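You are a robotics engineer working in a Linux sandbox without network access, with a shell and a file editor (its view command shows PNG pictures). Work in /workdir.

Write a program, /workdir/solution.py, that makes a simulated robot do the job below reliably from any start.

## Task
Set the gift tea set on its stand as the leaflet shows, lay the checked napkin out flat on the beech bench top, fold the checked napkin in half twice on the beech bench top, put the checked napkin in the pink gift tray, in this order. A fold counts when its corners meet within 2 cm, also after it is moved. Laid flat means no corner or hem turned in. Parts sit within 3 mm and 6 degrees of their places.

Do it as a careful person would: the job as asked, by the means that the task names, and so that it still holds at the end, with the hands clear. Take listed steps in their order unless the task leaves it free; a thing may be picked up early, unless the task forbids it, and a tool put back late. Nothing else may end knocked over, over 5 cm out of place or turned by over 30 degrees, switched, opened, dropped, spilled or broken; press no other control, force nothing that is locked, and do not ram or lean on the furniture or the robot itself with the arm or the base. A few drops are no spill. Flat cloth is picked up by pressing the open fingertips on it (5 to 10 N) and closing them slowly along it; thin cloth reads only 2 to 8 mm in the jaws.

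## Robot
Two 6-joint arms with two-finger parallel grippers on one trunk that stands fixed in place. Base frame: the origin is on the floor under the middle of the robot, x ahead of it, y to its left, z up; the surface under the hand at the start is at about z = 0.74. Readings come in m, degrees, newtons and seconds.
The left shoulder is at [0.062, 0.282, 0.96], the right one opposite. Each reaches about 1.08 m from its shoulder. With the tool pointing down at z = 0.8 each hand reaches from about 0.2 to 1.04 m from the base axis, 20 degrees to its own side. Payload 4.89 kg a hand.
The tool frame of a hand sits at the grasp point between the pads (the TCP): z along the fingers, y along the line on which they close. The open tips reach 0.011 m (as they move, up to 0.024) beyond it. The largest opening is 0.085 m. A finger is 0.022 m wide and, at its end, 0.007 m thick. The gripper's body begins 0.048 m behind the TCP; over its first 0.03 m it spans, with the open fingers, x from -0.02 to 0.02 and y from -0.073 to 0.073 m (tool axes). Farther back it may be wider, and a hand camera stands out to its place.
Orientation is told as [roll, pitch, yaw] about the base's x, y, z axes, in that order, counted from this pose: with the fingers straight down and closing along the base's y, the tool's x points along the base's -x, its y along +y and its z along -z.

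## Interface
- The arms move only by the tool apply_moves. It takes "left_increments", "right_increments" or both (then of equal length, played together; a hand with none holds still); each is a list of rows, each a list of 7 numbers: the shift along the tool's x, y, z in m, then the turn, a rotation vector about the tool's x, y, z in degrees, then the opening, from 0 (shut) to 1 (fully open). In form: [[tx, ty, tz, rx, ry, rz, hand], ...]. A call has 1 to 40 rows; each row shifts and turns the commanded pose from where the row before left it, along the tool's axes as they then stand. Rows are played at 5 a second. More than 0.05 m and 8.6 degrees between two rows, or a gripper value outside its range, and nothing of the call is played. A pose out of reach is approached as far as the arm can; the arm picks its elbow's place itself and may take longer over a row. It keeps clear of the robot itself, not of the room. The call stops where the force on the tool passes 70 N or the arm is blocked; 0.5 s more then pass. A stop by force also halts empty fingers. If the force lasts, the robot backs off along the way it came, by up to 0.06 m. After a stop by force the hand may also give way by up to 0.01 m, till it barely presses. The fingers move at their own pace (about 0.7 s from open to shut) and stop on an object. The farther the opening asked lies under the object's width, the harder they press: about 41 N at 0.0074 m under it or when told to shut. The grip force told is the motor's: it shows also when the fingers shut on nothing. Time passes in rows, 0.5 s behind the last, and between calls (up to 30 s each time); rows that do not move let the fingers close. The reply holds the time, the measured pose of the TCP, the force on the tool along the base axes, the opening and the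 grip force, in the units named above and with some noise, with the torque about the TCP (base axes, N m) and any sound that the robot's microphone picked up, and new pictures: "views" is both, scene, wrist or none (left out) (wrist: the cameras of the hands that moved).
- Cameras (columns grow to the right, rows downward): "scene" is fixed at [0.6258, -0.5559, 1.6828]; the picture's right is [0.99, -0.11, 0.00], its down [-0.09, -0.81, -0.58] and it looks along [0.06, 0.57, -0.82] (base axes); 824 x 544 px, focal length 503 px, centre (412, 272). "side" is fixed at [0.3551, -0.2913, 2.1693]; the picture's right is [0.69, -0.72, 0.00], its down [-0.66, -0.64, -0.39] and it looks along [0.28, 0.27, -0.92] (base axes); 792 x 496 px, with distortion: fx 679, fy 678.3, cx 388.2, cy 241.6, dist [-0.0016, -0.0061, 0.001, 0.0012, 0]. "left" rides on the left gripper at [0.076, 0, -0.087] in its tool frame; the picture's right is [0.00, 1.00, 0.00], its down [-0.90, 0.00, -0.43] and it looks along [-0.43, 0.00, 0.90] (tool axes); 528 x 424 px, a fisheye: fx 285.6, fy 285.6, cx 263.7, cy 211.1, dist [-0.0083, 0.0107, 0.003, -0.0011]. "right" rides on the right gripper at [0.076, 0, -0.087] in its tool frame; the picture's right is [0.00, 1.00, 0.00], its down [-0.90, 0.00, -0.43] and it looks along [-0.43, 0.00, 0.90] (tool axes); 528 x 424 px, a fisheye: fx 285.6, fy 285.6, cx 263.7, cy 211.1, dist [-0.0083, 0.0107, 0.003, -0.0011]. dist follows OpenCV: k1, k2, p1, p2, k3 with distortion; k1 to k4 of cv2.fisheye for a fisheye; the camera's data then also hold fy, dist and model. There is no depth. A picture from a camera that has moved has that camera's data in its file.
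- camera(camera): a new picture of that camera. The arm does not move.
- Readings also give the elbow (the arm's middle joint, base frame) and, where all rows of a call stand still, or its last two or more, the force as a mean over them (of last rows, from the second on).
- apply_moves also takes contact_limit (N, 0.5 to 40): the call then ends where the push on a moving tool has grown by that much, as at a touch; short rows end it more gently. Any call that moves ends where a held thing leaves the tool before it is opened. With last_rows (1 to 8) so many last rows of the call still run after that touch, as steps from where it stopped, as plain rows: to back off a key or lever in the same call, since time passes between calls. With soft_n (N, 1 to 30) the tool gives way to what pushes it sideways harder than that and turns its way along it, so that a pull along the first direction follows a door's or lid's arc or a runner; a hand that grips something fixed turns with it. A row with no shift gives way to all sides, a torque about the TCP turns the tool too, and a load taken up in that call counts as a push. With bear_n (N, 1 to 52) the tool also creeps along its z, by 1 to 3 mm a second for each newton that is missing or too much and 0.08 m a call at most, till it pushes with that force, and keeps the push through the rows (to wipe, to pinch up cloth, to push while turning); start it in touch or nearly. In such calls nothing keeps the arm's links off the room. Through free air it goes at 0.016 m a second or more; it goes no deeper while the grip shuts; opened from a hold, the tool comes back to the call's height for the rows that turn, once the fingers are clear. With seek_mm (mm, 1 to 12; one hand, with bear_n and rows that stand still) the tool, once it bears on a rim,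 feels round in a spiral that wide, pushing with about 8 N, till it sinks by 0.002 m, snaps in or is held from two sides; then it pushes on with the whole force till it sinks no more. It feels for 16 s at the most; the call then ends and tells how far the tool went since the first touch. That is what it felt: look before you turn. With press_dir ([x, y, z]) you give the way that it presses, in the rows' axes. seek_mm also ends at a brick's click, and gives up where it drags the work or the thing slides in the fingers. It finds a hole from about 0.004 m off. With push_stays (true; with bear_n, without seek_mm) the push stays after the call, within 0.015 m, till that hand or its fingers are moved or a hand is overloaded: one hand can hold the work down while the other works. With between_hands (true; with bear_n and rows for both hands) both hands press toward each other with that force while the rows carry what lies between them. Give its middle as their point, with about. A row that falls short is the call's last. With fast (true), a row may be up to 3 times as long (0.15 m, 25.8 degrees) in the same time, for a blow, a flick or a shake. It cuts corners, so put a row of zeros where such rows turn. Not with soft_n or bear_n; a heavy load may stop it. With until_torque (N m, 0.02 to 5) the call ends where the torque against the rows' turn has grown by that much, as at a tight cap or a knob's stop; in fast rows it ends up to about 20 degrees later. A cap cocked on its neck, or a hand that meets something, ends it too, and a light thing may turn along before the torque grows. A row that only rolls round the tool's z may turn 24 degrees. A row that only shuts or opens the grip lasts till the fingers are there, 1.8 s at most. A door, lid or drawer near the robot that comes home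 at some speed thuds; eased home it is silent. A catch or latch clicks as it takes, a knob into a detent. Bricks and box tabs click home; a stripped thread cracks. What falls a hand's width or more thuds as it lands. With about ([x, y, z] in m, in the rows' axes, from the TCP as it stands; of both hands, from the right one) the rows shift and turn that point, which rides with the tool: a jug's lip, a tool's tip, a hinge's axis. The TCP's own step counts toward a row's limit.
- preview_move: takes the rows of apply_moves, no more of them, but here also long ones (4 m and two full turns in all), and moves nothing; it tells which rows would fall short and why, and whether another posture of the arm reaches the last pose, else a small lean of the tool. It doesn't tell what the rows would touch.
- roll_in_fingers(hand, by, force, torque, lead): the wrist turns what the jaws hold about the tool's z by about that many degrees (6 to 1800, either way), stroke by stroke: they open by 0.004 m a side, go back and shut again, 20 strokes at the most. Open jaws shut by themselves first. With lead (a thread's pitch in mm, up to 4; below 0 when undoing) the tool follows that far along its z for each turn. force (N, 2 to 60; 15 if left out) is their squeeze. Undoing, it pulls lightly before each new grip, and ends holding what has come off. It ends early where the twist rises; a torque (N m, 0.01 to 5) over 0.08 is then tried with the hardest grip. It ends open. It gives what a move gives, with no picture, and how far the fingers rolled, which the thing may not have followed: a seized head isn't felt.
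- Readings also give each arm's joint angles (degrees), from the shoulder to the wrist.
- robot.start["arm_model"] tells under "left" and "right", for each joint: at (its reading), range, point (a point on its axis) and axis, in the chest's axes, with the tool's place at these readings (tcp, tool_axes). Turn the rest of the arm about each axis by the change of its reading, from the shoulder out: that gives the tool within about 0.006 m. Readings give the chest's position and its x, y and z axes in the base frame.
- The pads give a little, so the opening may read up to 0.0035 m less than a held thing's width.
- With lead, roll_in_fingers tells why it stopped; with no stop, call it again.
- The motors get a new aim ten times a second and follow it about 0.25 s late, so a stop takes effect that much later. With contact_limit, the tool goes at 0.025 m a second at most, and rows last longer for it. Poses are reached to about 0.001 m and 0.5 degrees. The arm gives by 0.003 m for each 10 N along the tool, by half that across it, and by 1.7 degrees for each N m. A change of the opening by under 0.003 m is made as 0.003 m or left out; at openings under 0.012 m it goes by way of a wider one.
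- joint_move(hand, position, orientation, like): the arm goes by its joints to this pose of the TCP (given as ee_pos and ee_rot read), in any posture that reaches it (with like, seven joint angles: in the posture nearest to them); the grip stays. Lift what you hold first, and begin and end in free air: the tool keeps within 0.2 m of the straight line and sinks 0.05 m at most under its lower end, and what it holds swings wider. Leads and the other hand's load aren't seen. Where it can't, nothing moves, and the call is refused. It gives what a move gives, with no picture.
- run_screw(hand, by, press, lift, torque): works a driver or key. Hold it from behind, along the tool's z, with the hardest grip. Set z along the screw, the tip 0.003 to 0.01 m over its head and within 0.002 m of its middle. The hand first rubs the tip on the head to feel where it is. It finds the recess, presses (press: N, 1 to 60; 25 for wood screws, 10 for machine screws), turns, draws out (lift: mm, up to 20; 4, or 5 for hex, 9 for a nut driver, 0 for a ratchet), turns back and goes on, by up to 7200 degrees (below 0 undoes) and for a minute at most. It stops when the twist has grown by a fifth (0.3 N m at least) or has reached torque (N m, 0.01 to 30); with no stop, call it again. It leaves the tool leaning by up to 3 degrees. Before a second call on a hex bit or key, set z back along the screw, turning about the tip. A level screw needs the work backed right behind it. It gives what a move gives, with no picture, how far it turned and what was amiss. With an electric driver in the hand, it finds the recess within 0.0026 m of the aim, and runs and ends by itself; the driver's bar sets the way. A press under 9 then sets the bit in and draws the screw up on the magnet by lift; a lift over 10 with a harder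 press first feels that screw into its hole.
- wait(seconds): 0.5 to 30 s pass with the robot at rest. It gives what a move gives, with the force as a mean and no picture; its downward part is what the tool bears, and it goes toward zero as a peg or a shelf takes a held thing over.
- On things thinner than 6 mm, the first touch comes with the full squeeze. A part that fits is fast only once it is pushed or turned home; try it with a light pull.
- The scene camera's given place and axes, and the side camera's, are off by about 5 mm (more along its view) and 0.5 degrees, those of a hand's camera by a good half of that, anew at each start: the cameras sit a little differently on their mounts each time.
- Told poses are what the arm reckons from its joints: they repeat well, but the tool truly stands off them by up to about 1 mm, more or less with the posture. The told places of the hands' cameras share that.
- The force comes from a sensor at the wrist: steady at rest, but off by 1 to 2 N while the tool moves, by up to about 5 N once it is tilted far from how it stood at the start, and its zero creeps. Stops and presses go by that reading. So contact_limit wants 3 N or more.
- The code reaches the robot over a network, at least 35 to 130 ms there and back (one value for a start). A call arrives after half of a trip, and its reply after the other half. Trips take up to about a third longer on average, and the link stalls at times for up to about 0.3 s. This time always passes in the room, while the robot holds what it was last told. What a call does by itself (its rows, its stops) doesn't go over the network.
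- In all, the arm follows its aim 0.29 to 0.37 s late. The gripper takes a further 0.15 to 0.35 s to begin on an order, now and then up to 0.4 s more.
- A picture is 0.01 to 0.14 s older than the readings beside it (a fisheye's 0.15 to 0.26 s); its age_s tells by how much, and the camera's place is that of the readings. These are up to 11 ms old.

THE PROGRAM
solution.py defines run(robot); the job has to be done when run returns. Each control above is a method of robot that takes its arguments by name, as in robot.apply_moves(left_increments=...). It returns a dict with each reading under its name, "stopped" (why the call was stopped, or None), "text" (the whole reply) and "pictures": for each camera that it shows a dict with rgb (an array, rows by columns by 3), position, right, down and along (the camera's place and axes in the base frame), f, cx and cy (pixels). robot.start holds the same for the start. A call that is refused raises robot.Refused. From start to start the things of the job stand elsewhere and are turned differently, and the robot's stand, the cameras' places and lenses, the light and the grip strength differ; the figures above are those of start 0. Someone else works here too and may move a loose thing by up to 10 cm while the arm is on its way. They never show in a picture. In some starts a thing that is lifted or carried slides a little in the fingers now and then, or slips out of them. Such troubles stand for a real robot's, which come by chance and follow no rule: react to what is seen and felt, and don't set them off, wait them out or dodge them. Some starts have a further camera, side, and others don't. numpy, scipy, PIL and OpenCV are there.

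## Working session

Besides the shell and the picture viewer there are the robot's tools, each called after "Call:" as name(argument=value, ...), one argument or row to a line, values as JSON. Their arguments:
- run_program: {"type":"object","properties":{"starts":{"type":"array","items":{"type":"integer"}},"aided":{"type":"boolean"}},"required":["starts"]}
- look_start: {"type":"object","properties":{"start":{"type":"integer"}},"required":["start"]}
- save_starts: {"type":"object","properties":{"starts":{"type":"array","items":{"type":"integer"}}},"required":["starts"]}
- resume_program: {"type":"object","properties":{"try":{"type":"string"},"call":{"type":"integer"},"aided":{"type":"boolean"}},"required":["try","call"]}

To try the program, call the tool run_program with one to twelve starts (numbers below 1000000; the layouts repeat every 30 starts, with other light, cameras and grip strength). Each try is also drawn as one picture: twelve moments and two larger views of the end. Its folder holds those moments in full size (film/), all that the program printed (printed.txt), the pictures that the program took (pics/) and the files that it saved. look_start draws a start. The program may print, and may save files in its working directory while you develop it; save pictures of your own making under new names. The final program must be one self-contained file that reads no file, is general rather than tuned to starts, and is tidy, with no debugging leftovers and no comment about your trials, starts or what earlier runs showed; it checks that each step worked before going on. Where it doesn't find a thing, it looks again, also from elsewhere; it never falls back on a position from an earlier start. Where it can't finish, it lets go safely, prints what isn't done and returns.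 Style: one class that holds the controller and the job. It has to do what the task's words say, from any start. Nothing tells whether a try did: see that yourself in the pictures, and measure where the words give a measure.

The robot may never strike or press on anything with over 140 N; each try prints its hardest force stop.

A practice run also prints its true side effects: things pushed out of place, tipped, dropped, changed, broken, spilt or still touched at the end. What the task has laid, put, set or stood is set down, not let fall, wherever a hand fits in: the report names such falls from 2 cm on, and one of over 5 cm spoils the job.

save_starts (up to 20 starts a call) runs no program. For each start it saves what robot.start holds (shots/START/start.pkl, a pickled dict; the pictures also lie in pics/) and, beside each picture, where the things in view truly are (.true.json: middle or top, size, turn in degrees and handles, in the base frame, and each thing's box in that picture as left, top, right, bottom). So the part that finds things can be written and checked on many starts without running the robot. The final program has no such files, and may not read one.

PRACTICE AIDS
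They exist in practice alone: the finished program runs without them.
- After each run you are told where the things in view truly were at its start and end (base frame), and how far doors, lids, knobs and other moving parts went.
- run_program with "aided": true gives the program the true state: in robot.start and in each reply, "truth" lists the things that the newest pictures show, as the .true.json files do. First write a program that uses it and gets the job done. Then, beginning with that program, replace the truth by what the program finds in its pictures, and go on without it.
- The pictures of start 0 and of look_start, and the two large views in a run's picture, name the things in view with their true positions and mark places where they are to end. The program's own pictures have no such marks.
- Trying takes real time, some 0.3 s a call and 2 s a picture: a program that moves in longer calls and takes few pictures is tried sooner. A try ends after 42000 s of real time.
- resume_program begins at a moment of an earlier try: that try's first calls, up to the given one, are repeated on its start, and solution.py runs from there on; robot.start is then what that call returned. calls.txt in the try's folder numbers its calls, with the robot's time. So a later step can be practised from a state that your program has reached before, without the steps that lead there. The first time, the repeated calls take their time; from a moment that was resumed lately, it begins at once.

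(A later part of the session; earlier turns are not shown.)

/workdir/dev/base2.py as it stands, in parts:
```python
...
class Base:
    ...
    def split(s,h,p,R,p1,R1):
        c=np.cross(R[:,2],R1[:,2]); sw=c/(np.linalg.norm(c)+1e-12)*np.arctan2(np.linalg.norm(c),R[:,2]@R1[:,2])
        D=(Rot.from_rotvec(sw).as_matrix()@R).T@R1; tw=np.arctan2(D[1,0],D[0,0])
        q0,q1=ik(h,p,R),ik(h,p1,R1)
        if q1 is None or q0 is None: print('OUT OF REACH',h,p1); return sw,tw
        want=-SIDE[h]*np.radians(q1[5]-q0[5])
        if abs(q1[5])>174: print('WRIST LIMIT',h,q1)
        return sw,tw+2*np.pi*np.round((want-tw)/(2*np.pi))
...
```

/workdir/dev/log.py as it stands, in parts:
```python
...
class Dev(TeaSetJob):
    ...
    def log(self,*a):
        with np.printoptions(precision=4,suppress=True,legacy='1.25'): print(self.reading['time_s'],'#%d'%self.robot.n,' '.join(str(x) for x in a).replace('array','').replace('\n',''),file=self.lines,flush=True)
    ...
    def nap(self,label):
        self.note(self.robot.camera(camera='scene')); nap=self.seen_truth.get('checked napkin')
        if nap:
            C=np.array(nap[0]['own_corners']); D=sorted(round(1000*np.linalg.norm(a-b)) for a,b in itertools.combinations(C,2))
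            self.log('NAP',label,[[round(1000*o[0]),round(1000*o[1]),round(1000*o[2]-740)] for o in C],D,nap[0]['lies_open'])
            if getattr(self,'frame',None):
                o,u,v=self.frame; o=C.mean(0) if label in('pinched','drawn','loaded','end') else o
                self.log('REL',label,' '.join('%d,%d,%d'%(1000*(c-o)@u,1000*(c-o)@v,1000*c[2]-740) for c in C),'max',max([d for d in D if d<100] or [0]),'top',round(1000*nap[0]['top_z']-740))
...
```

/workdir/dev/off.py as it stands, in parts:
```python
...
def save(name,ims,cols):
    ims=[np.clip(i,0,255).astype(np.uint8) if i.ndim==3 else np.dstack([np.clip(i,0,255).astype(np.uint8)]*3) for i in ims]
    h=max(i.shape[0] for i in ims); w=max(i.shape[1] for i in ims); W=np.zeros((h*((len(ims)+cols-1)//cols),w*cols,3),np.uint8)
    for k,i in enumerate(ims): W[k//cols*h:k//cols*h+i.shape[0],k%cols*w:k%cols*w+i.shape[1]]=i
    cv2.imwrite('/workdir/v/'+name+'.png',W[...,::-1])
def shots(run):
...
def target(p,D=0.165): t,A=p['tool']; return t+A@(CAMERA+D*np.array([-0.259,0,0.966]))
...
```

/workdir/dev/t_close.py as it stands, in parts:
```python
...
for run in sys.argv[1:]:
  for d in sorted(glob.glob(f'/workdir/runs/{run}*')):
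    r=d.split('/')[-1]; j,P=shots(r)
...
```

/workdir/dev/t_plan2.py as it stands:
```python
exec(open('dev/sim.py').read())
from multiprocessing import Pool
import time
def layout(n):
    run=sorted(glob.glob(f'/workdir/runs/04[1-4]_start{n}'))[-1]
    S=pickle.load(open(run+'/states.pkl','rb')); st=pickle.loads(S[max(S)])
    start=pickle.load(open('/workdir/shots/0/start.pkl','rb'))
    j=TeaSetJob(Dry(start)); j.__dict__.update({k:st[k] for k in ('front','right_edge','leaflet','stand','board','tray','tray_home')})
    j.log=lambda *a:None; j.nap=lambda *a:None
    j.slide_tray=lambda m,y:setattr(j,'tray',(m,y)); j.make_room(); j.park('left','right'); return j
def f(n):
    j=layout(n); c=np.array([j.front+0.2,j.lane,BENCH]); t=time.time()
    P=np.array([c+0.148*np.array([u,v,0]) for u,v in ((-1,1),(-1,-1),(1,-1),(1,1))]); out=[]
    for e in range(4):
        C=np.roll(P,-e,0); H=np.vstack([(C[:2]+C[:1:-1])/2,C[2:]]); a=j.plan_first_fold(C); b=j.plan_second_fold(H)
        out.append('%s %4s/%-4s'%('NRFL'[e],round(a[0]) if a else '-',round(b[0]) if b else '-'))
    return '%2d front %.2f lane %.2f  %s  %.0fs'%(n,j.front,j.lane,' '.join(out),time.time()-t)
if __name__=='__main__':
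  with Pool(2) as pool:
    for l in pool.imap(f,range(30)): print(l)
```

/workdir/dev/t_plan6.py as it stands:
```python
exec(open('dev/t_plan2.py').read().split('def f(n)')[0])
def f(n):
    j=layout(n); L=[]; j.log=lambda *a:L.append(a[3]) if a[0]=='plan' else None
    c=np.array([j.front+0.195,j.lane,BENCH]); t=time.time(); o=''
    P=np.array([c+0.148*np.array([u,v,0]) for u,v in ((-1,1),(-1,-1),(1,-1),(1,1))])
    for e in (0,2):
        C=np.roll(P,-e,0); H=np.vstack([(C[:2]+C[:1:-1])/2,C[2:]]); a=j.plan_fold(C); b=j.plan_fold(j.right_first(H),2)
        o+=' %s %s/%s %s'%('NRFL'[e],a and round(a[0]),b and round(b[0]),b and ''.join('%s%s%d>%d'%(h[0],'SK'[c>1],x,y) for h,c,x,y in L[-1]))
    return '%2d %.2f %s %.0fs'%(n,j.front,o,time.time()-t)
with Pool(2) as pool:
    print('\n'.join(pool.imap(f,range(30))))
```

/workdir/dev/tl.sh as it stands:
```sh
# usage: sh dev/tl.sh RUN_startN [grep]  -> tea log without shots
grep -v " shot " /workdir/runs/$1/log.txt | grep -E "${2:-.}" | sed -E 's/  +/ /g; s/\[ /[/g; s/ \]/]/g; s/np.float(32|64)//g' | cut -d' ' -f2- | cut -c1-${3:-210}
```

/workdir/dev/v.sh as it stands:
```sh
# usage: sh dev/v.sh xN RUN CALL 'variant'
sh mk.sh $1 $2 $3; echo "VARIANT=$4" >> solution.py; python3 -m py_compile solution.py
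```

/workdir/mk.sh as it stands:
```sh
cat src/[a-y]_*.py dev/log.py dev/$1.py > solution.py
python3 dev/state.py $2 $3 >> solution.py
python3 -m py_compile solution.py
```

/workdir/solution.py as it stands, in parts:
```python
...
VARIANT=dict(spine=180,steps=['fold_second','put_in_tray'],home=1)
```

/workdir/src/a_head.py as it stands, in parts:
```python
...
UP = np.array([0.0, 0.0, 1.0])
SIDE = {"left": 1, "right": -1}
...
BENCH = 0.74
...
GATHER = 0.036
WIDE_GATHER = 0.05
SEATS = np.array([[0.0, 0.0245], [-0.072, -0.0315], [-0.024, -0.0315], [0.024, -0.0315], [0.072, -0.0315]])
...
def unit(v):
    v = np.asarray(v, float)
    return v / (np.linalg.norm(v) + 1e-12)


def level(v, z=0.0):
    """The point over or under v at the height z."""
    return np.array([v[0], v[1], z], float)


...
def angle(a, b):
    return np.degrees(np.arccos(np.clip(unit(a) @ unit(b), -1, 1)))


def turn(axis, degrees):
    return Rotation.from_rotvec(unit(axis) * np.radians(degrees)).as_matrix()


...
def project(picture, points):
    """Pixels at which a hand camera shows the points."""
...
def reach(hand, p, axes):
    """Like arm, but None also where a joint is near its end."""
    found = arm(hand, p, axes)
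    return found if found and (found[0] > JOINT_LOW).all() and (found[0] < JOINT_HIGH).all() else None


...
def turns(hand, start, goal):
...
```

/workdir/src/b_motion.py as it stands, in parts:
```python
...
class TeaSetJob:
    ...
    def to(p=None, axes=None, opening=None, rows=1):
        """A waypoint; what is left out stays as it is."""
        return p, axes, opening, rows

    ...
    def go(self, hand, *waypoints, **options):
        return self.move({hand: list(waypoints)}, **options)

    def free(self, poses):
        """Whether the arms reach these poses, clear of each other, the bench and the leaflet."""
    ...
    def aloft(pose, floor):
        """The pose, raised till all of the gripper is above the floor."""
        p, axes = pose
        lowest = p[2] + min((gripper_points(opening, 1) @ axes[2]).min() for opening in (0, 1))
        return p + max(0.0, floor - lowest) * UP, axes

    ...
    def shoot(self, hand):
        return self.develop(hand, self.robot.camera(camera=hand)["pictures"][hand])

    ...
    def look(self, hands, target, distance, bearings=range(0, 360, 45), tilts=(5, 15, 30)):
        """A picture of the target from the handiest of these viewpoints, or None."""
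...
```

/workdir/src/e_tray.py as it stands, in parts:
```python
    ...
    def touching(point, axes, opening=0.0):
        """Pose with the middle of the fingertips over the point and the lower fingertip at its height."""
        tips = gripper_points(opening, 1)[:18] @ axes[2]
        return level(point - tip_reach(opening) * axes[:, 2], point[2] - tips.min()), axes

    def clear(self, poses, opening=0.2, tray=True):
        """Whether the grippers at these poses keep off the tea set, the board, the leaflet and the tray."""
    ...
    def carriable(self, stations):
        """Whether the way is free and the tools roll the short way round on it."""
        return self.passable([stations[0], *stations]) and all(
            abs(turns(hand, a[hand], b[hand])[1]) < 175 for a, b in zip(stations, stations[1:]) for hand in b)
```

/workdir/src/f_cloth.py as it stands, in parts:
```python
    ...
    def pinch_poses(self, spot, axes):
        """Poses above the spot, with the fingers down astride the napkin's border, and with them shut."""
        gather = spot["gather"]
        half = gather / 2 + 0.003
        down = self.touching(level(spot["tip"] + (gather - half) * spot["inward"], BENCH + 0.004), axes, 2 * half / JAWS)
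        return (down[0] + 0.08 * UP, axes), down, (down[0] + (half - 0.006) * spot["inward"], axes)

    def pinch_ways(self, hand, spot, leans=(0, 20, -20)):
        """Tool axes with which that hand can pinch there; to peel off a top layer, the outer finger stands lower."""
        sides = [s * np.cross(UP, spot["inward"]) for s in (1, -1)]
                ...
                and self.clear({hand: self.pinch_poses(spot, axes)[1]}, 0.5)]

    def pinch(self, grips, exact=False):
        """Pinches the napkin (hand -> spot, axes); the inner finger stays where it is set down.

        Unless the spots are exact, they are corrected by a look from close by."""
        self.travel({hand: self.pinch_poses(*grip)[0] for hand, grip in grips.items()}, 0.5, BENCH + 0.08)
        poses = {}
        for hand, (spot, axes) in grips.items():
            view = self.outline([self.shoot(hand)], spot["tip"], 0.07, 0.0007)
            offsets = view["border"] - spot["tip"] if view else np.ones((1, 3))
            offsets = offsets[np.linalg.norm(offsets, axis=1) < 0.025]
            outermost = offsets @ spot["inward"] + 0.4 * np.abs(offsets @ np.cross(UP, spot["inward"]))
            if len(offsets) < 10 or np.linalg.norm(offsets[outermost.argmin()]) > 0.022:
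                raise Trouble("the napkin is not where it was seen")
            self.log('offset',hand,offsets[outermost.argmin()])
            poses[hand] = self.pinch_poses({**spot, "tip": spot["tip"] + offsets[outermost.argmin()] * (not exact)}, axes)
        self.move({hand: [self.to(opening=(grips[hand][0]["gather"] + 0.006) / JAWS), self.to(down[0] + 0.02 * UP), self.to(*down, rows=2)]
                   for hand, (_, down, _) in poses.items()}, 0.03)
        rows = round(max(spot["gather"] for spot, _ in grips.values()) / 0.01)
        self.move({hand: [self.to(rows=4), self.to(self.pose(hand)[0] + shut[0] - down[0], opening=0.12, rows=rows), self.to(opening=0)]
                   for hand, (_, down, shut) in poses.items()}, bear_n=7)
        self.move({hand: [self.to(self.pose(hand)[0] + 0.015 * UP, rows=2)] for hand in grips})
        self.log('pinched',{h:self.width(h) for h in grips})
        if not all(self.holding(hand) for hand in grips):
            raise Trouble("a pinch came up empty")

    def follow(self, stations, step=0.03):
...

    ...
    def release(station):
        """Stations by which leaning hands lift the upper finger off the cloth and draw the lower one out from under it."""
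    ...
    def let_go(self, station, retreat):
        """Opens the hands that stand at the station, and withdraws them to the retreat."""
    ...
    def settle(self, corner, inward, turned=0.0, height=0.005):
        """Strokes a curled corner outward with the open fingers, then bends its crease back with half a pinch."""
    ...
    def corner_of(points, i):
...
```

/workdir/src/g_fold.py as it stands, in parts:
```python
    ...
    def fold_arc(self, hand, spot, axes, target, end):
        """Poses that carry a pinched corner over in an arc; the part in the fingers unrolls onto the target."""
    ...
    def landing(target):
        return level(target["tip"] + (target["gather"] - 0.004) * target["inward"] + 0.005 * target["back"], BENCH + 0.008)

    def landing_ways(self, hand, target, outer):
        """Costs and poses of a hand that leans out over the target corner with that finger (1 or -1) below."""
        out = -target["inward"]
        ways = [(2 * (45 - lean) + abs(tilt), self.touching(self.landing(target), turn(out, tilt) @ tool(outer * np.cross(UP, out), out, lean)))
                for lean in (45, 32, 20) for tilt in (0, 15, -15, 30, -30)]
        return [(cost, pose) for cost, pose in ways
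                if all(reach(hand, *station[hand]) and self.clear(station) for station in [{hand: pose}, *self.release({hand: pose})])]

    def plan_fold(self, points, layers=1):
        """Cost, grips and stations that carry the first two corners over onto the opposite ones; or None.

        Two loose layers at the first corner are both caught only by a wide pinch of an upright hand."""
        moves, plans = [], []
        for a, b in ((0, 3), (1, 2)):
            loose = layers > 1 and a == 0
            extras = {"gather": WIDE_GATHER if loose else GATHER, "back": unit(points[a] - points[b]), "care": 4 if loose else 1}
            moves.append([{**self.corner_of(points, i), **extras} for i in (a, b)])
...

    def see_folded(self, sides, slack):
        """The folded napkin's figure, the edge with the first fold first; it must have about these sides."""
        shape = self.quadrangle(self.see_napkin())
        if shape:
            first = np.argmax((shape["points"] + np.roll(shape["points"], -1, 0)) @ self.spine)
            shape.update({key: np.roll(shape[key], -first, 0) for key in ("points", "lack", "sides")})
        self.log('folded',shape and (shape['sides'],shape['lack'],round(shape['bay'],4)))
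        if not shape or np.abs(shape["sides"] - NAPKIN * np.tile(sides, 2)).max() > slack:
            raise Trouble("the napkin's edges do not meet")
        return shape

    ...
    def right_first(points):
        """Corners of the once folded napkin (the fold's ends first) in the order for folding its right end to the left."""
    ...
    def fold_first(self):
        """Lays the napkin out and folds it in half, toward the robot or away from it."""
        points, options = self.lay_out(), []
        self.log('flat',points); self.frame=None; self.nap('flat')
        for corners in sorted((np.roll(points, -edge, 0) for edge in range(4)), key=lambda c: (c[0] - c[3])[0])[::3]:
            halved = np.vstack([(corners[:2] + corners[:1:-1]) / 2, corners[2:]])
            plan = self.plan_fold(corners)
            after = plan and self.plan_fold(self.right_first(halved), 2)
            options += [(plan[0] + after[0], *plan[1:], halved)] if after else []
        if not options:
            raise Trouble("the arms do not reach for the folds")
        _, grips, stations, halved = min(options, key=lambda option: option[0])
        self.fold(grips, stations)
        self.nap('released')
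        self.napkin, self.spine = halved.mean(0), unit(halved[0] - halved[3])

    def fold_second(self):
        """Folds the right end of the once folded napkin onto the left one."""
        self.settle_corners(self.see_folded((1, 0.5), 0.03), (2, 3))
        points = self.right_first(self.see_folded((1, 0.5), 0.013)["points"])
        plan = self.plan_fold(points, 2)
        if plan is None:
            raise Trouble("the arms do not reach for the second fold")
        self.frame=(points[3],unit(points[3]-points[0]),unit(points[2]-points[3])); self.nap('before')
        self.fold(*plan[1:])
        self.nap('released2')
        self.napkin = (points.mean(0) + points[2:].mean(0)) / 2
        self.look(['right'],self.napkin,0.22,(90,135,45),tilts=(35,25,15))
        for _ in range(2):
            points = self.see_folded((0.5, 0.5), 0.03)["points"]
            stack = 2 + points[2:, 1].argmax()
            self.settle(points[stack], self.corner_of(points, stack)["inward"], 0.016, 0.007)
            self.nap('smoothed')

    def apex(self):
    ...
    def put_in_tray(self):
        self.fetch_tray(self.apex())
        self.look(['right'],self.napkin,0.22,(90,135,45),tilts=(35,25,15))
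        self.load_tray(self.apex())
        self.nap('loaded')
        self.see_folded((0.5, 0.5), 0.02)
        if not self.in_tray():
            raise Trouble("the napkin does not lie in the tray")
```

View /workdir/v/sc.png

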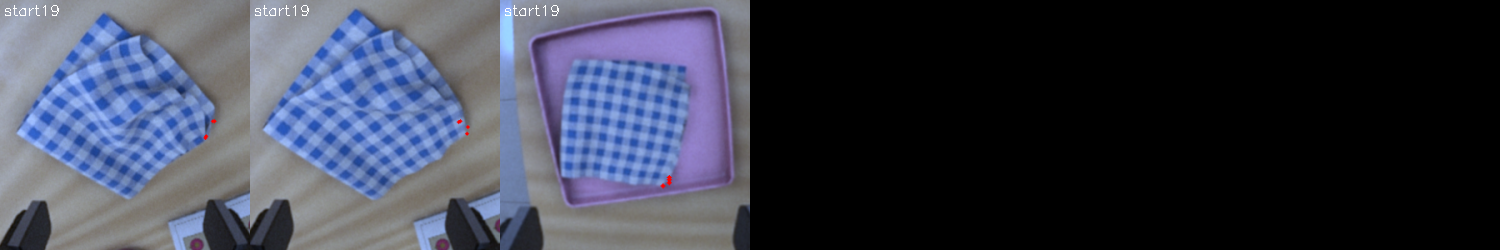

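```bash
cd /workdir && cat > dev/t_z.py <<'E'
exec(open('/workdir/dev/off.py').read())
ims=[]
for a in sys.argv[1:]:
    if '_' in a: j,P=shots(a); continue
    p=P[int(a)]; n=p['truth'].get('checked napkin'); c=np.array(n[0]['centre']); u,v=project(p,c); R=int(0.135/np.linalg.norm(c-p['position'])*285)
    im=cv2.getRectSubPix(p['rgb'].astype(np.float32),(2*R,2*R),(float(u),float(v))); ims.append(cv2.resize(im*210/np.percentile(im,95),(500,500),interpolation=cv2.INTER_CUBIC))
save('sc',ims,3)
E
grep " shot " runs/055_start19/log.txt | cut -c1-70 | tr '\n' ';'; OMP_NUM_THREADS=1 python3 dev/t_z.py 055_start19 4 10 054_start19 8
```

```text
223.4 #99 shot 0 right look/see_napkin/see_folded ([[626, -30, 1], [63;252.6 #110 shot 1 right look/see_napkin/see_folded ([[626, -32, 1], [6;259.4 #113 shot 2 left pinch/fold/fold_second ([[626, -32, 1], [636, -;259.4 #114 shot 3 right pinch/fold/fold_second ([[626, -32, 1], [636, ;287.8 #123 shot 4 right look/fold_second/main ([[619, -38, 2], [614, -;291.0 #125 shot 5 right look/see_napkin/see_folded ([[619, -38, 2], [6;314.4 #134 shot 6 right look/see_napkin/see_folded ([[616, -42, 1], [6;337.5 #143 shot 7 right look/see_napkin/see_folded ([[618, -41, 1], [6;341.4 #145 shot 8 right look/see_tray/slide_tray ([[618, -41, 1], [627;363.3 #153 shot 9 right look/see_tray/slide_tray ([[618, -41, 1], [627;366.8 #155 shot 10 right look/put_in_tray/main ([[618, -41, 1], [627, ;369.8 #157 shot 11 right look/see_napkin/see_folded ([[618, -41, 1], [;373.1 #159 shot 12 right pinch/load_tray/put_in_tray ([[618, -41, 1], ;397.4 #170 shot 13 right look/see_napkin/see_folded ([[471, -292, 6], ;399.3 #172 shot 14 right look/see_napkin/in_tray ([[471, -292, 6], [47;401.6 #174 shot 15 right look/see_tray/in_tray ([[471, -292, 6], [476,;403.6 #176 shot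 16 right look/see_tray/slide_tray ([[471, -292, 6], [4;421.5 #184 shot 17 right look/see_tray/slide_tray ([[569, -347, 6], [5;
```

View /workdir/v/sc.png

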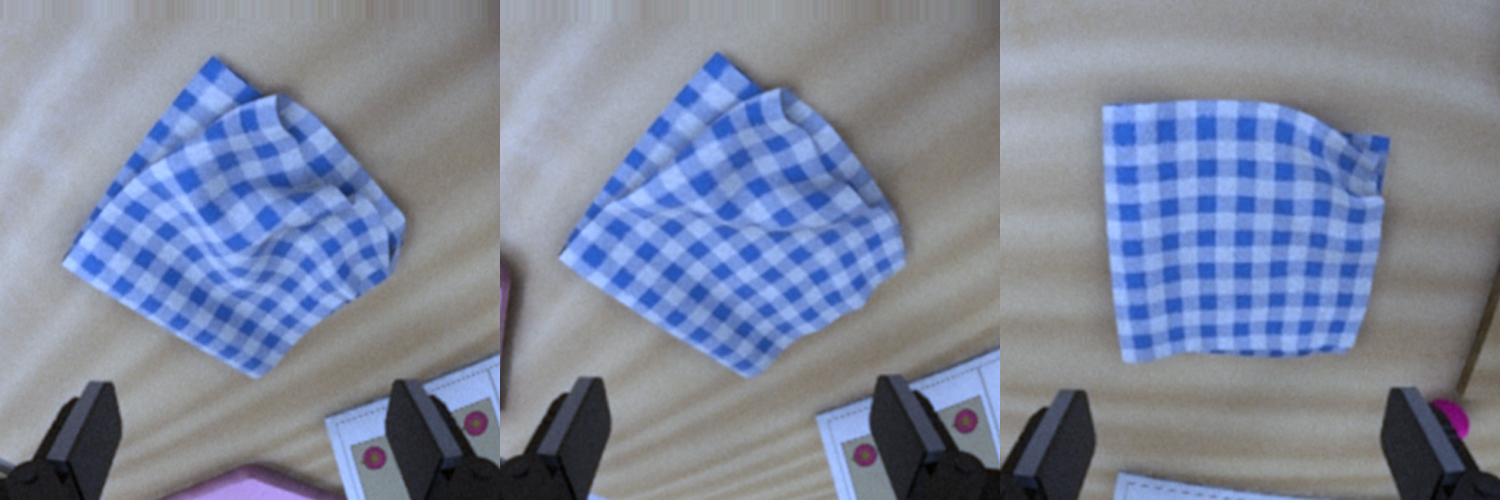

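```bash
cd /workdir && python3 - <<'E'
f='src/g_fold.py'
s=open(f).read()
a=s.index('    def plan_fold'); b=s.index('    def see_folded')
s=s[:a]+'''    def holding_ways(self, hand, spot, inner, leans):
        """Costs, pinch axes and the poses in which the hand then holds the corner, leaning out by one of these leans."""
        held, ways = level(spot["tip"] + spot["gather"] * spot["inward"], BENCH + 0.012), []
        for axes in self.pinch_ways(hand, spot, (0, 15, -15, 30, -30)):
            for lean, veer in itertools.product(leans, (0, 45, -45)):
                pose = self.touching(held, turn(np.cross(spot["inward"], UP) @ turn(UP, veer), lean) @ axes)
                if inner * axes[:, 1] @ spot["inward"] > 0 and (lean or not veer) and reach(hand, *pose) and self.clear({hand: pose}):
                    ways.append((4 * angle(axes[:, 2], -UP) + lean + abs(veer) / 9, pose, axes))
        return ways

    def plan_fold(self, points, gathers):
        """Cost, grips and stations that carry the first two corners over onto the opposite ones; or None.

        The second corner is pinched first; that hand then leans out to make room for the other."""
        moves, plans = [], []
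        for a, b in ((1, 2), (0, 3)):
            moves.append([{**self.corner_of(points, i), "gather": gathers[a], "back": unit(points[a] - points[b])} for i in (a, b)])
        for hands, fingers in itertools.product(itertools.permutations(SIDE), itertools.product((1, -1), repeat=2)):
            starts = [self.holding_ways(hand, move[0], finger, leans)
                      for hand, move, finger, leans in zip(hands, moves, fingers, ((0, 25, 35, 45), (0,)))]
            ends = [self.landing_ways(hand, move[1], finger) for hand, move, finger in zip(hands, moves, fingers)]
            starts, ends = (sorted(((a[0] + b[0], dict(zip(hands, (a[1], b[1]))), a[2:] + b[2:]) for a, b in itertools.product(*ways)),
                                   key=lambda pair: pair[0]) for ways in (starts, ends))
            starts = itertools.islice((pair for pair in starts if self.free(pair[1])), 6)
            ends = itertools.islice((pair for pair in ends if all(map(self.free, [pair[1], *self.release(pair[1])]))), 5)
            plans += [(a[0] + b[0], hands, a[1], a[2], b[1]) for a, b in itertools.product(starts, ends)]
        for cost, hands, start, axes, end in sorted(plans, key=lambda plan: plan[0]):
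            grips = {hand: (move[0], way) for hand, move, way in zip(hands, moves, axes)}
            arcs = [self.fold_arc(hand, spot, start[hand][1], target, end[hand][1]) for hand, (spot, target) in zip(hands, moves)]
            stations = [start, *(dict(zip(hands, pair)) for pair in zip(*arcs))]
            above = {**start, hands[1]: self.aloft(self.pinch_poses(*grips[hands[1]])[0], BENCH + 0.08)}
            if (all(abs(turns(hand, start[hand], end[hand])[1]) < 150 for hand in SIDE)
                    and self.carriable([above, *stations, *self.release(stations[-1]), stations[4]])):
                self.log('plan',gathers,round(cost),[(h,round(angle(A[:,2],-UP)),round(angle(start[h][1][:,2],-UP)),round(angle(end[h][1][:,2],-UP))) for h,(spot,A) in grips.items()])
                return cost, grips, stations
        return None

    def fold(self, grips, stations):
        for hand, grip in grips.items():
            self.pinch({hand: grip}, exact=True)
            if VARIANT.get('peek'): self.shoot(hand)
            self.go(hand, self.to(*stations[0][hand]), degrees=6)
        self.follow(stations[1:], 0.02)
        self.let_go(stations[-1], stations[4])

'''+s[b:]
s=s.replace('plan = self.plan_fold(corners)','plan = self.plan_fold(corners, (GATHER, GATHER))').replace('self.plan_fold(self.right_first(halved), 2)','self.plan_fold(self.right_first(halved), DOUBLE_GATHERS)').replace('self.plan_fold(points, 2)','self.plan_fold(points, DOUBLE_GATHERS)')
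open(f,'w').write(s)
f='src/a_head.py'; s=open(f).read(); s=s.replace('WIDE_GATHER = 0.05','DOUBLE_GATHERS = (0.05, 0.028)\nVARIANT = {}'); open(f,'w').write(s)
f='dev/t_plan6.py'; s=open(f).read()
s=s.replace("a=j.plan_fold(C); b=j.plan_fold(j.right_first(H),2)","a=j.plan_fold(C,(GATHER,GATHER)); b=j.plan_fold(j.right_first(H),DOUBLE_GATHERS)").replace("''.join('%s%s%d>%d'%(h[0],'SK'[c>1],x,y) for h,c,x,y in L[-1])","' '.join('%s%d>%d>%d'%(h[0],c,x,y) for h,c,x,y in L[-1])")
open(f,'w').write(s)
E
OMP_NUM_THREADS=1 python3 dev/t_plan6.py
```

```text
 0 0.44  N 0/None None F 0/105 r0>35>25 l0>0>45 4s
 1 0.44  N 0/None None F 15/95 r0>45>20 l0>0>45 5s
 2 0.29  N 0/50 r0>45>45 l0>0>45 F 95/40 l0>35>45 r0>0>45 6s
 3 0.34  N 0/70 r0>35>52 l0>0>45 F 76/40 l0>35>45 r0>0>45 5s
 4 0.39  N 0/130 l0>45>52 r0>0>20 F 30/71 r0>45>32 l0>0>45 5s
 5 0.38  N 0/55 r0>35>47 l0>0>45 F 45/55 l0>35>47 r0>0>45 5s
 6 0.34  N 0/70 r0>35>52 l0>0>45 F 56/70 l0>35>52 r0>0>45 5s
 7 0.44  N 0/50 r0>45>45 l0>0>45 F 0/40 l0>35>45 r0>0>45 5s
 8 0.39  N 0/70 r0>35>52 l0>0>45 F 30/55 l0>35>47 r0>0>45 5s
 9 0.34  N 0/85 l0>35>52 r0>0>47 F 30/55 r0>35>47 l0>0>45 5s
10 0.34  N 0/55 r0>35>47 l0>0>45 F 56/55 l0>35>47 r0>0>45 5s
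11 0.44  N 0/70 r0>35>52 l0>0>45 F 0/55 l0>35>47 r0>0>45 5s
12 0.44  N 15/180 l15>47>52 r0>0>20 F 15/40 r0>35>45 l0>0>45 4s
13 0.44  N 0/None None F 0/95 r0>45>20 l0>0>45 4s
14 0.34  N 0/55 r0>35>47 l0>0>45 F 100/81 l0>35>47 r0>0>32 6s
15 0.34  N 0/70 r0>35>52 l0>0>45 F 56/55 l0>35>47 r0>0>45 5s
16 0.29  N 0/70 r0>35>52 l0>0>45 F 121/81 l0>35>47 r0>0>32 6s
17 0.44  N 0/50 r0>45>45 l0>0>45 F 0/40 l0>35>45 r0>0>45 5s
18 0.39  N 0/115 l0>45>47 r0>0>20 F 30/71 r0>45>32 l0>0>45 5s
19 0.29  N 60/70 l0>35>52 r0>0>45 F 95/70 r0>35>47 l0>0>47 5s
20 0.34  N 0/50 r0>45>45 l0>0>45 F 56/40 l0>35>45 r0>0>45 6s
21 0.44  N 0/None None F 0/90 l0>25>45 r15>15>45 5s
22 0.29  N 0/50 l0>45>45 r0>0>45 F 80/40 l0>35>45 r0>0>45 6s
23 0.39  N 0/115 l0>45>45 r0>0>25 F 30/40 r0>35>45 l0>0>45 5s
24 0.44  N 0/251 r30>52>32 l15>15>45 F 0/90 l0>25>45 r15>15>45 5s
25 0.39  N 0/70 r0>35>52 l0>0>45 F 41/55 l0>35>47 r0>0>45 5s
26 0.39  N 0/130 l0>45>52 r0>0>20 F 30/81 r0>35>35 l0>0>45 5s
27 0.29  N 0/70 l0>35>52 r0>0>45 F 80/70 l0>35>52 r0>0>45 5s
28 0.34  N 0/96 l0>35>52 r0>0>32 F 56/40 r0>35>45 l0>0>45 5s
29 0.34  N 0/70 r0>35>52 l0>0>45 F 71/40 l0>35>45 r0>0>45 5s
```

```bash
cd /workdir && python3 - <<'E'
f='src/g_fold.py'; s=open(f).read()
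s=s.replace('''        for _ in range(2):
            points = self.see_folded((0.5, 0.5), 0.03)["points"]
            stack = 2 + points[2:, 1].argmax()
            self.settle(points[stack], self.corner_of(points, stack)["inward"], 0.016, 0.007)
            self.nap('smoothed')
''','''        for which in VARIANT.get('strokes','KK'):
            points = self.see_folded((0.5, 0.5), 0.03)["points"]
            stack = 2 + points[2:, 1].argmax() if which=='K' else points[:2, 1].argmax()
            self.settle(points[stack], self.corner_of(points, stack)["inward"], 0.016, 0.007)
            self.nap('smoothed')
        self.look(['right'],self.napkin,0.22,(90,135,45),tilts=(35,25,15))
''').replace("        self.look(['right'],self.napkin,0.22,(90,135,45),tilts=(35,25,15))\n        self.load_tray","        self.load_tray")
open(f,'w').write(s)
E
cat > dev/t_z.py <<'E'
# close looks of the second fold: usage t_z.py SIZE RUN...
exec(open('/workdir/dev/off.py').read())
ims=[]; N=int(sys.argv[1])
for run in sys.argv[2:]:
  for d in sorted(glob.glob(f'/workdir/runs/{run}*')):
    r=d.split('/')[-1]; j,P=shots(r)
    for p in [p for p in P if p['by'][:3]==['fold','fold_second','main']][:1]+[p for p in P if p['by'][:2]==['look','fold_second']][-2:]:
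        n=p['truth'].get('checked napkin'); c=np.array(n[0]['centre']); size=0.125
        if p['by'][0]=='fold': c=p['tool'][0]+0.02*p['tool'][1][:,2]; size=0.045
        u,v=project(p,c); R=int(size/np.linalg.norm(c-p['position'])*285)
        im=cv2.getRectSubPix(p['rgb'].astype(np.float32),(2*R,2*R),(float(u),float(v))); im=cv2.resize(im*210/np.percentile(im,95),(N,N),interpolation=cv2.INTER_CUBIC)
        cv2.putText(im,r.replace('start',''),(3,15),0,0.5,(255,255,255)); ims.append(im)
save('sc',ims,max(1,1520//N))
E
sh dev/v.sh m8 046_start19 96 "dict(spine=180,steps=['fold_second'],peek=1,strokes='K'); DOUBLE_GATHERS=(0.05,0.028)" && echo ok
```

```text
ok
```

Call:
resume_program(
  try="046_start19",
  call=96,
  aided=true,
)

```text
start 19: the program ran to its end; ended at 334 s after 47 calls; force stops 0; side effects: ts tray was pushed out of place; picture: runs/056_start19/film.png
truly, at the start (base frame, m): tea set stand middle [0.37, 0.16, 0.747], turned -87.0 degrees; gift teapot middle [0.672, 0.07, 0.756], turned 71.0 degrees; coiled teapot lid middle [0.602, 0.143, 0.759], turned -90.0 degrees; gift teacup middle [0.601, 0.212, 0.764], turned -160.0 degrees; gift teacup middle [0.533, 0.206, 0.764], turned -1.0 degrees; gift teacup middle [0.651, 0.316, 0.758], turned -141.0 degrees; gift teacup middle [0.534, 0.142, 0.764], turned -44.0 degrees; checked napkin middle [0.527, -0.059, 0.76], its own corners [[0.471, -0.066, 0.741], [0.57, -0.075, 0.741], [0.639, -0.041, 0.741], [0.446, 0.038, 0.741]], 28% lying open; beech bench top top [0.68, 0.095, 0.74], turned -90.0 degrees; tray top [0.482, -0.384, 0.744], turned -82.0 degrees; board of tea things middle [0.57, 0.195, 0.746], turned -90.0 degrees; tea set leaflet middle [0.872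, 0.0, 0.873], turned -104.0 degrees; pink gift tray middle [0.482, -0.384, 0.751], turned -82.0 degrees
truly, at the end (base frame, m): tea set stand middle [0.37, 0.16, 0.747], turned -87.0 degrees; gift teapot middle [0.673, 0.072, 0.756], turned 81.0 degrees; coiled teapot lid middle [0.602, 0.143, 0.759], turned -90.0 degrees; gift teacup middle [0.601, 0.212, 0.764], turned -160.0 degrees; gift teacup middle [0.533, 0.206, 0.764], turned -1.0 degrees; gift teacup middle [0.534, 0.142, 0.764], turned -44.0 degrees; checked napkin middle [0.568, -0.096, 0.744], its own corners [[0.629, -0.04, 0.741], [0.623, -0.023, 0.751], [0.631, -0.033, 0.748], [0.629, -0.042, 0.741]], 26% lying open; beech bench top top [0.68, 0.095, 0.74], turned -90.0 degrees; tray top [0.853, -0.393, 0.744], turned -90.0 degrees; board of tea things middle [0.57, 0.195, 0.746], turned -90.0 degrees; tea set leaflet middle [0.872, 0.0, 0.873], turned -104.0 degrees
```

```bash
cd /workdir && sh dev/v.sh m8 046_start19 96 "dict(spine=180,steps=['fold_second'],peek=1,strokes='K'); DOUBLE_GATHERS=(0.05,0.018)" && echo ok
```

```text
ok
```

Call:
resume_program(
  try="046_start19",
  call=96,
  aided=true,
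)

```text
start 19: the program ran to its end; ended at 268 s after 21 calls; force stops 0; side effects: ts tray was pushed out of place; picture: runs/057_start19/film.png
truly, at the start (base frame, m): tea set stand middle [0.37, 0.16, 0.747], turned -87.0 degrees; gift teapot middle [0.672, 0.07, 0.756], turned 71.0 degrees; coiled teapot lid middle [0.602, 0.143, 0.759], turned -90.0 degrees; gift teacup middle [0.601, 0.212, 0.764], turned -160.0 degrees; gift teacup middle [0.533, 0.206, 0.764], turned -1.0 degrees; gift teacup middle [0.651, 0.316, 0.758], turned -141.0 degrees; gift teacup middle [0.534, 0.142, 0.764], turned -44.0 degrees; checked napkin middle [0.527, -0.059, 0.76], its own corners [[0.471, -0.066, 0.741], [0.57, -0.075, 0.741], [0.639, -0.041, 0.741], [0.446, 0.038, 0.741]], 28% lying open; beech bench top top [0.68, 0.095, 0.74], turned -90.0 degrees; tray top [0.482, -0.384, 0.744], turned -82.0 degrees; board of tea things middle [0.57, 0.195, 0.746], turned -90.0 degrees; tea set leaflet middle [0.872, 0.0, 0.873], turned -104.0 degrees; pink gift tray middle [0.482, -0.384, 0.751], turned -82.0 degrees
truly, at the end (base frame, m): tea set stand middle [0.37, 0.16, 0.747], turned -87.0 degrees; gift teapot middle [0.673, 0.072, 0.756], turned 81.0 degrees; coiled teapot lid middle [0.602, 0.143, 0.759], turned -90.0 degrees; gift teacup middle [0.601, 0.212, 0.764], turned -160.0 degrees; gift teacup middle [0.533, 0.206, 0.764], turned -1.0 degrees; gift teacup middle [0.651, 0.316, 0.758], turned -141.0 degrees; gift teacup middle [0.534, 0.142, 0.764], turned -44.0 degrees; checked napkin middle [0.564, -0.177, 0.741], its own corners [[0.625, -0.036, 0.742], [0.63, -0.318, 0.741], [0.63, -0.317, 0.741], [0.625, -0.038,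 0.741]], 50% lying open; beech bench top top [0.68, 0.095, 0.74], turned -90.0 degrees; tray top [0.853, -0.393, 0.744], turned -90.0 degrees; pink gift tray middle [0.853, -0.393, 0.751], turned -90.0 degrees
Trouble('a pinch came up empty')
```

```bash
cd /workdir && for R in 056_start19 057_start19; do sh dev/tl.sh $R 'REL|plan|TROUBLE|Trace|Error|pinched|line|tray' 200 | grep -v NAP; done; OMP_NUM_THREADS=1 python3 dev/t_z.py 400 056 057
```

```text
#110 plan (0.05, 0.028) 80 [('left', 0, 45, 52), ('right', 0, 0, 45)]
#111 REL before -4,9,2 -287,0,1 -286,0,1 -8,7,1 max 5 top 11
#117 pinched {'left': 0.002}
#124 pinched {'right': 0.0036}
#129 REL released2 -13,5,2 -10,27,24 -14,17,18 -15,5,1 max 32 top 24
#140 REL smoothed -14,5,1 2,11,11 -7,3,8 -16,5,1 max 22 top 19
#110 plan (0.05, 0.018) 81 [('left', 0, 35, 35), ('right', 0, 0, 45)]
#111 REL before -5,9,1 -286,0,1 -285,0,1 -8,8,1 max 3 top 12
#117 pinched {'left': 0.0}
#117 Traceback (most recent call last): File "solution.py", line 1830, in run try: main(j) ~~~~^^^ File "solution.py", line 1836, in main for name in V['steps']: getattr(j,name)() ~~~~~~~~~~~~~~~^^ Fi
```

View /workdir/v/sc.png

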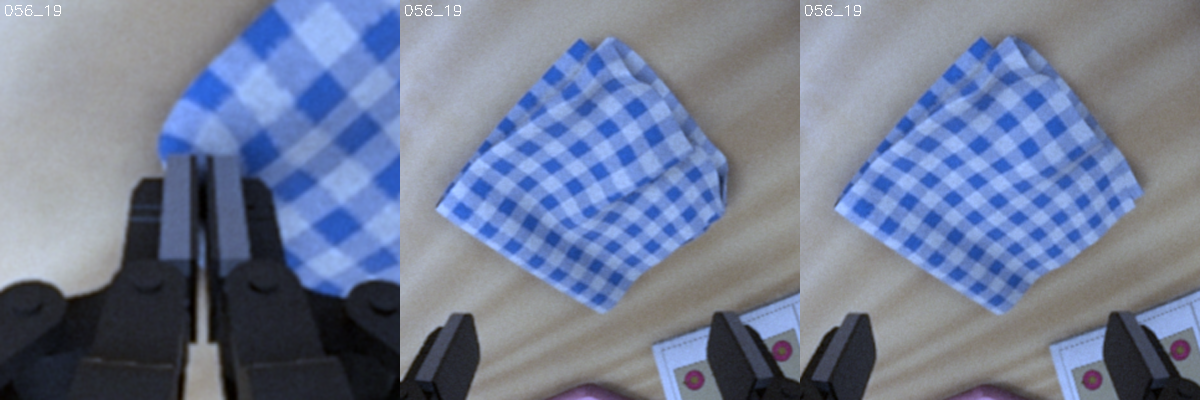

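```bash
cd /workdir && python3 - <<'E'
f='src/g_fold.py'; s=open(f).read()
s=s.replace('''            if VARIANT.get('peek'): self.shoot(hand)
            self.go(hand, self.to(*stations[0][hand]), degrees=6)
        self.follow(stations[1:], 0.02)
''','''            if VARIANT.get('peek'): self.nap('pinch')
            self.go(hand, self.to(*stations[0][hand]), degrees=6)
            if VARIANT.get('peek'): self.nap('lean')
        if VARIANT.get('peek'):
            for k in (1,3,5,7): self.follow(stations[k:k+2], 0.02); self.nap('arc%d'%k)
        else:
            self.follow(stations[1:], 0.02)
''')
open(f,'w').write(s)
E
sh dev/v.sh m8 046_start19 96 "dict(spine=180,steps=['fold_second'],peek=1,strokes='K'); DOUBLE_GATHERS=(0.05,0.028)" && echo ok
```

```text
ok
```

Call:
resume_program(
  try="046_start19",
  call=96,
  aided=true,
)

```text
start 19: the program ran to its end; ended at 337 s after 56 calls; force stops 0; side effects: ts tray was pushed out of place; picture: runs/058_start19/film.png
truly, at the start (base frame, m): tea set stand middle [0.37, 0.16, 0.747], turned -87.0 degrees; gift teapot middle [0.672, 0.07, 0.756], turned 71.0 degrees; coiled teapot lid middle [0.602, 0.143, 0.759], turned -90.0 degrees; gift teacup middle [0.601, 0.212, 0.764], turned -160.0 degrees; gift teacup middle [0.533, 0.206, 0.764], turned -1.0 degrees; gift teacup middle [0.651, 0.316, 0.758], turned -141.0 degrees; gift teacup middle [0.534, 0.142, 0.764], turned -44.0 degrees; checked napkin middle [0.527, -0.059, 0.76], its own corners [[0.471, -0.066, 0.741], [0.57, -0.075, 0.741], [0.639, -0.041, 0.741], [0.446, 0.038, 0.741]], 28% lying open; beech bench top top [0.68, 0.095, 0.74], turned -90.0 degrees; tray top [0.482, -0.384, 0.744], turned -82.0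 degrees; board of tea things middle [0.57, 0.195, 0.746], turned -90.0 degrees; tea set leaflet middle [0.872, 0.0, 0.873], turned -104.0 degrees; pink gift tray middle [0.482, -0.384, 0.751], turned -82.0 degrees
truly, at the end (base frame, m): tea set stand middle [0.37, 0.16, 0.747], turned -87.0 degrees; gift teapot middle [0.673, 0.072, 0.756], turned 81.0 degrees; coiled teapot lid middle [0.602, 0.143, 0.759], turned -90.0 degrees; gift teacup middle [0.601, 0.212, 0.764], turned -160.0 degrees; gift teacup middle [0.533, 0.206, 0.764], turned -1.0 degrees; gift teacup middle [0.534, 0.142, 0.764], turned -44.0 degrees; checked napkin middle [0.565, -0.095, 0.743], its own corners [[0.63, -0.045, 0.741], [0.625, -0.023, 0.744], [0.634, -0.03, 0.75], [0.63, -0.046, 0.74]], 26% lying open; beech bench top top [0.68, 0.095, 0.74], turned -90.0 degrees; tray top [0.853, -0.393, 0.744], turned -90.0 degrees; board of tea things middle [0.57, 0.195, 0.746], turned -90.0 degrees; tea set leaflet middle [0.872, 0.0, 0.873], turned -104.0 degrees
```

```bash
cd /workdir && for R in 058_start19; do sh dev/tl.sh $R 'REL|plan|TROUBLE|Trace|Error|pinched|line|tray' 200 | grep -v NAP; done
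```

```text
#110 plan (0.05, 0.028) 80 [('left', 0, 45, 52), ('right', 0, 0, 45)]
#111 REL before -5,6,1 -286,-1,1 -285,-2,1 -7,6,1 max 2 top 11
#117 pinched {'left': 0.0016}
#118 REL pinch -10,7,2 -294,2,1 -291,0,1 -12,7,1 max 4 top 22
#120 REL lean -10,7,2 -294,2,1 -291,0,1 -12,7,1 max 4 top 33
#125 pinched {'right': 0.0032}
#126 REL pinch -16,5,2 -270,30,14 -267,26,18 -18,5,1 max 6 top 36
#128 REL lean -16,5,2 -267,34,12 -263,31,16 -18,5,1 max 6 top 33
#130 REL arc1 -16,4,2 -229,38,64 -227,33,67 -18,5,1 max 6 top 89
#132 REL arc3 -16,4,1 -145,39,88 -145,33,90 -17,5,1 max 6 top 114
#134 REL arc5 -16,3,2 -62,41,67 -63,35,69 -17,4,1 max 89 top 92
#136 REL arc7 -16,3,2 -27,40,15 -28,35,17 -18,4,1 max 41 top 31
#138 REL released2 -17,1,1 -9,26,22 -13,21,19 -18,2,1 max 33 top 22
#149 REL smoothed -18,2,1 3,7,4 -3,-1,10 -19,2,0 max 24 top 16
```

```bash
cd /workdir && python3 - <<'E'
def sub(f,a,b):
    s=open(f).read(); assert s.count(a)==1,(f,a,s.count(a)); open(f,'w').write(s.replace(a,b))
f='src/f_cloth.py'
sub(f,'(down[0] + (half - 0.006) * spot["inward"], axes)','(down[0] + (half - 0.002) * spot["inward"], axes)')
sub(f,'''        self.move({hand: [self.to(rows=4), self.to(self.pose(hand)[0] + shut[0] - down[0], opening=0.12, rows=rows), self.to(opening=0)]
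                   for hand, (_, down, shut) in poses.items()}, bear_n=7)
''','''        ends = {hand: self.pose(hand)[0] + shut[0] - down[0] for hand, (_, down, shut) in poses.items()}
        self.move({hand: [self.to(rows=4), self.to(end - 0.004 * grips[hand][0]["inward"], opening=0.12, rows=rows), self.to(end, opening=0)]
                   for hand, end in ends.items()}, bear_n=7)
''')
f='src/g_fold.py'
sub(f,' + 0.005 * target["back"]','')
sub(f,'''"gather": gathers[a], "back": unit(points[a] - points[b])} for i in (a, b)])
''','''"gather": gathers[a]} for i in (a, b)])
            if a == 1 and gathers[0] > gathers[1] and VARIANT.get('phi',45) < 45:
                for spot, s in zip(moves[-1], (1, -1)):
                    hem = unit(points[0] - points[1]); phi = VARIANT['phi']
                    spot.update(tip=spot["tip"] + 0.014 * (1 - phi / 45) * hem, inward=unit(s * unit(points[b] - points[a]) + np.tan(np.radians(phi)) * hem))
''')
sub(f,'for tilt in (0, 15, -15, 30, -30)]','for tilt in (0, 15, -15, 30, -30, 45, -45)]')
sub(f,'for lean, veer in itertools.product(leans, (0, 45, -45)):','for lean, veer in itertools.product(leans, (0, 45, -45, 90, -90)):')
E
sh dev/v.sh m8 046_start19 96 "dict(spine=180,steps=['fold_second'],peek=1,strokes='K',phi=0); DOUBLE_GATHERS=(0.05,0.03)" && echo ok
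```

```text
ok
```

Call:
resume_program(
  try="046_start19",
  call=96,
  aided=true,
)

```text
start 19: the program ran to its end; ended at 330 s after 56 calls; force stops 0; side effects: ts tray was pushed out of place; picture: runs/059_start19/film.png
truly, at the start (base frame, m): tea set stand middle [0.37, 0.16, 0.747], turned -87.0 degrees; gift teapot middle [0.672, 0.07, 0.756], turned 71.0 degrees; coiled teapot lid middle [0.602, 0.143, 0.759], turned -90.0 degrees; gift teacup middle [0.601, 0.212, 0.764], turned -160.0 degrees; gift teacup middle [0.533, 0.206, 0.764], turned -1.0 degrees; gift teacup middle [0.651, 0.316, 0.758], turned -141.0 degrees; gift teacup middle [0.534, 0.142, 0.764], turned -44.0 degrees; checked napkin middle [0.527, -0.059, 0.76], its own corners [[0.471, -0.066, 0.741], [0.57, -0.075, 0.741], [0.639, -0.041, 0.741], [0.446, 0.038, 0.741]], 28% lying open; beech bench top top [0.68, 0.095, 0.74], turned -90.0 degrees; tray top [0.482, -0.384, 0.744], turned -82.0 degrees; board of tea things middle [0.57, 0.195, 0.746], turned -90.0 degrees; tea set leaflet middle [0.872, 0.0, 0.873], turned -104.0 degrees; pink gift tray middle [0.482, -0.384, 0.751], turned -82.0 degrees
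truly, at the end (base frame, m): tea set stand middle [0.37, 0.16, 0.747], turned -87.0 degrees; gift teapot middle [0.673, 0.072, 0.756], turned 81.0 degrees; coiled teapot lid middle [0.602, 0.143, 0.759], turned -90.0 degrees; gift teacup middle [0.601, 0.212, 0.764], turned -160.0 degrees; gift teacup middle [0.533, 0.206, 0.764], turned -1.0 degrees; gift teacup middle [0.534, 0.142, 0.764], turned -44.0 degrees; checked napkin middle [0.561, -0.093, 0.745], its own corners [[0.63, -0.043, 0.741], [0.602, -0.027, 0.741], [0.623, -0.024, 0.75], [0.629, -0.042, 0.741]], 26% lying open; beech bench top top [0.68, 0.095, 0.74], turned -90.0 degrees; tray top [0.853, -0.393, 0.744], turned -90.0 degrees; board of tea things middle [0.57, 0.195, 0.746], turned -90.0 degrees; tea set leaflet middle [0.872, 0.0, 0.873], turned -104.0 degrees
```

```bash
cd /workdir && sh dev/v.sh m8 046_start19 96 "dict(spine=180,steps=['fold_second'],peek=1,strokes='K',phi=45); DOUBLE_GATHERS=(0.05,0.03)" && echo ok
```

```text
ok
```

Call:
resume_program(
  try="046_start19",
  call=96,
  aided=true,
)

```text
start 19: the program ran to its end; ended at 332 s after 56 calls; force stops 0; side effects: ts tray was pushed out of place; picture: runs/060_start19/film.png
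truly, at the start (base frame, m): tea set stand middle [0.37, 0.16, 0.747], turned -87.0 degrees; gift teapot middle [0.672, 0.07, 0.756], turned 71.0 degrees; coiled teapot lid middle [0.602, 0.143, 0.759], turned -90.0 degrees; gift teacup middle [0.601, 0.212, 0.764], turned -160.0 degrees; gift teacup middle [0.533, 0.206, 0.764], turned -1.0 degrees; gift teacup middle [0.651, 0.316, 0.758], turned -141.0 degrees; gift teacup middle [0.534, 0.142, 0.764], turned -44.0 degrees; checked napkin middle [0.527, -0.059, 0.76], its own corners [[0.471, -0.066, 0.741], [0.57, -0.075, 0.741], [0.639, -0.041, 0.741], [0.446, 0.038, 0.741]], 28% lying open; beech bench top top [0.68, 0.095, 0.74], turned -90.0 degrees; tray top [0.482, -0.384, 0.744], turned -82.0 degrees; board of tea things middle [0.57, 0.195, 0.746], turned -90.0 degrees; tea set leaflet middle [0.872, 0.0, 0.873], turned -104.0 degrees; pink gift tray middle [0.482, -0.384, 0.751], turned -82.0 degrees
truly, at the end (base frame, m): tea set stand middle [0.37, 0.16, 0.747], turned -87.0 degrees; gift teapot middle [0.673, 0.072, 0.756], turned 81.0 degrees; coiled teapot lid middle [0.602, 0.143, 0.759], turned -90.0 degrees; gift teacup middle [0.601, 0.212, 0.764], turned -160.0 degrees; gift teacup middle [0.533, 0.206, 0.764], turned -1.0 degrees; gift teacup middle [0.534, 0.142, 0.764], turned -44.0 degrees; checked napkin middle [0.566, -0.095, 0.743], its own corners [[0.628, -0.041, 0.741], [0.617, -0.016, 0.748], [0.62, -0.021, 0.749], [0.628, -0.041, 0.74]], 27% lying open; beech bench top top [0.68, 0.095, 0.74], turned -90.0 degrees; tray top [0.853, -0.393, 0.744], turned -90.0 degrees; board of tea things middle [0.57, 0.195, 0.746], turned -90.0 degrees; tea set leaflet middle [0.872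, 0.0, 0.873], turned -104.0 degrees
```

```bash
cd /workdir && for R in 059_start19 060_start19; do sh dev/tl.sh $R 'REL|plan|TROUBLE|Trace|Error|pinched|line|tray' 200 | grep -v -E "NAP|lean|arc[135]"; done; OMP_NUM_THREADS=1 python3 dev/t_z.py 380 059 060
```

```text
#110 plan (0.05, 0.03) 126 [('left', 0, 45, 47), ('right', 0, 0, 43)]
#111 REL before -6,7,1 -287,0,1 -285,0,1 -8,8,1 max 2 top 11
#117 pinched {'left': 0.0024}
#118 REL pinch -9,8,1 -294,22,2 -294,6,1 -11,9,1 max 16 top 31
#125 pinched {'right': 0.002}
#126 REL pinch -18,6,1 -289,50,13 -270,37,12 -16,8,1 max 24 top 49
#136 REL arc7 -17,6,2 0,47,3 -22,43,25 -16,7,1 max 44 top 37
#138 REL released2 -17,5,2 -1,35,1 -2,31,18 -16,6,1 max 34 top 36
#149 REL smoothed -17,3,1 0,31,1 1,10,10 -16,4,1 max 32 top 22
#110 plan (0.05, 0.03) 80 [('left', 0, 45, 52), ('right', 0, 0, 45)]
#111 REL before -5,7,1 -288,0,1 -286,1,1 -8,7,1 max 3 top 11
#117 pinched {'left': 0.0016}
#118 REL pinch -12,8,1 -298,5,1 -294,3,1 -14,8,1 max 4 top 21
#125 pinched {'right': 0.0028}
#126 REL pinch -15,7,1 -271,38,18 -266,33,18 -17,7,1 max 7 top 37
#136 REL arc7 -14,6,2 -16,40,20 -21,35,19 -15,7,1 max 39 top 36
#138 REL released2 -13,5,1 3,24,17 0,22,16 -15,5,1 max 31 top 25
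#149 REL smoothed -15,5,1 9,16,8 4,13,9 -15,5,0 max 28 top 24
```

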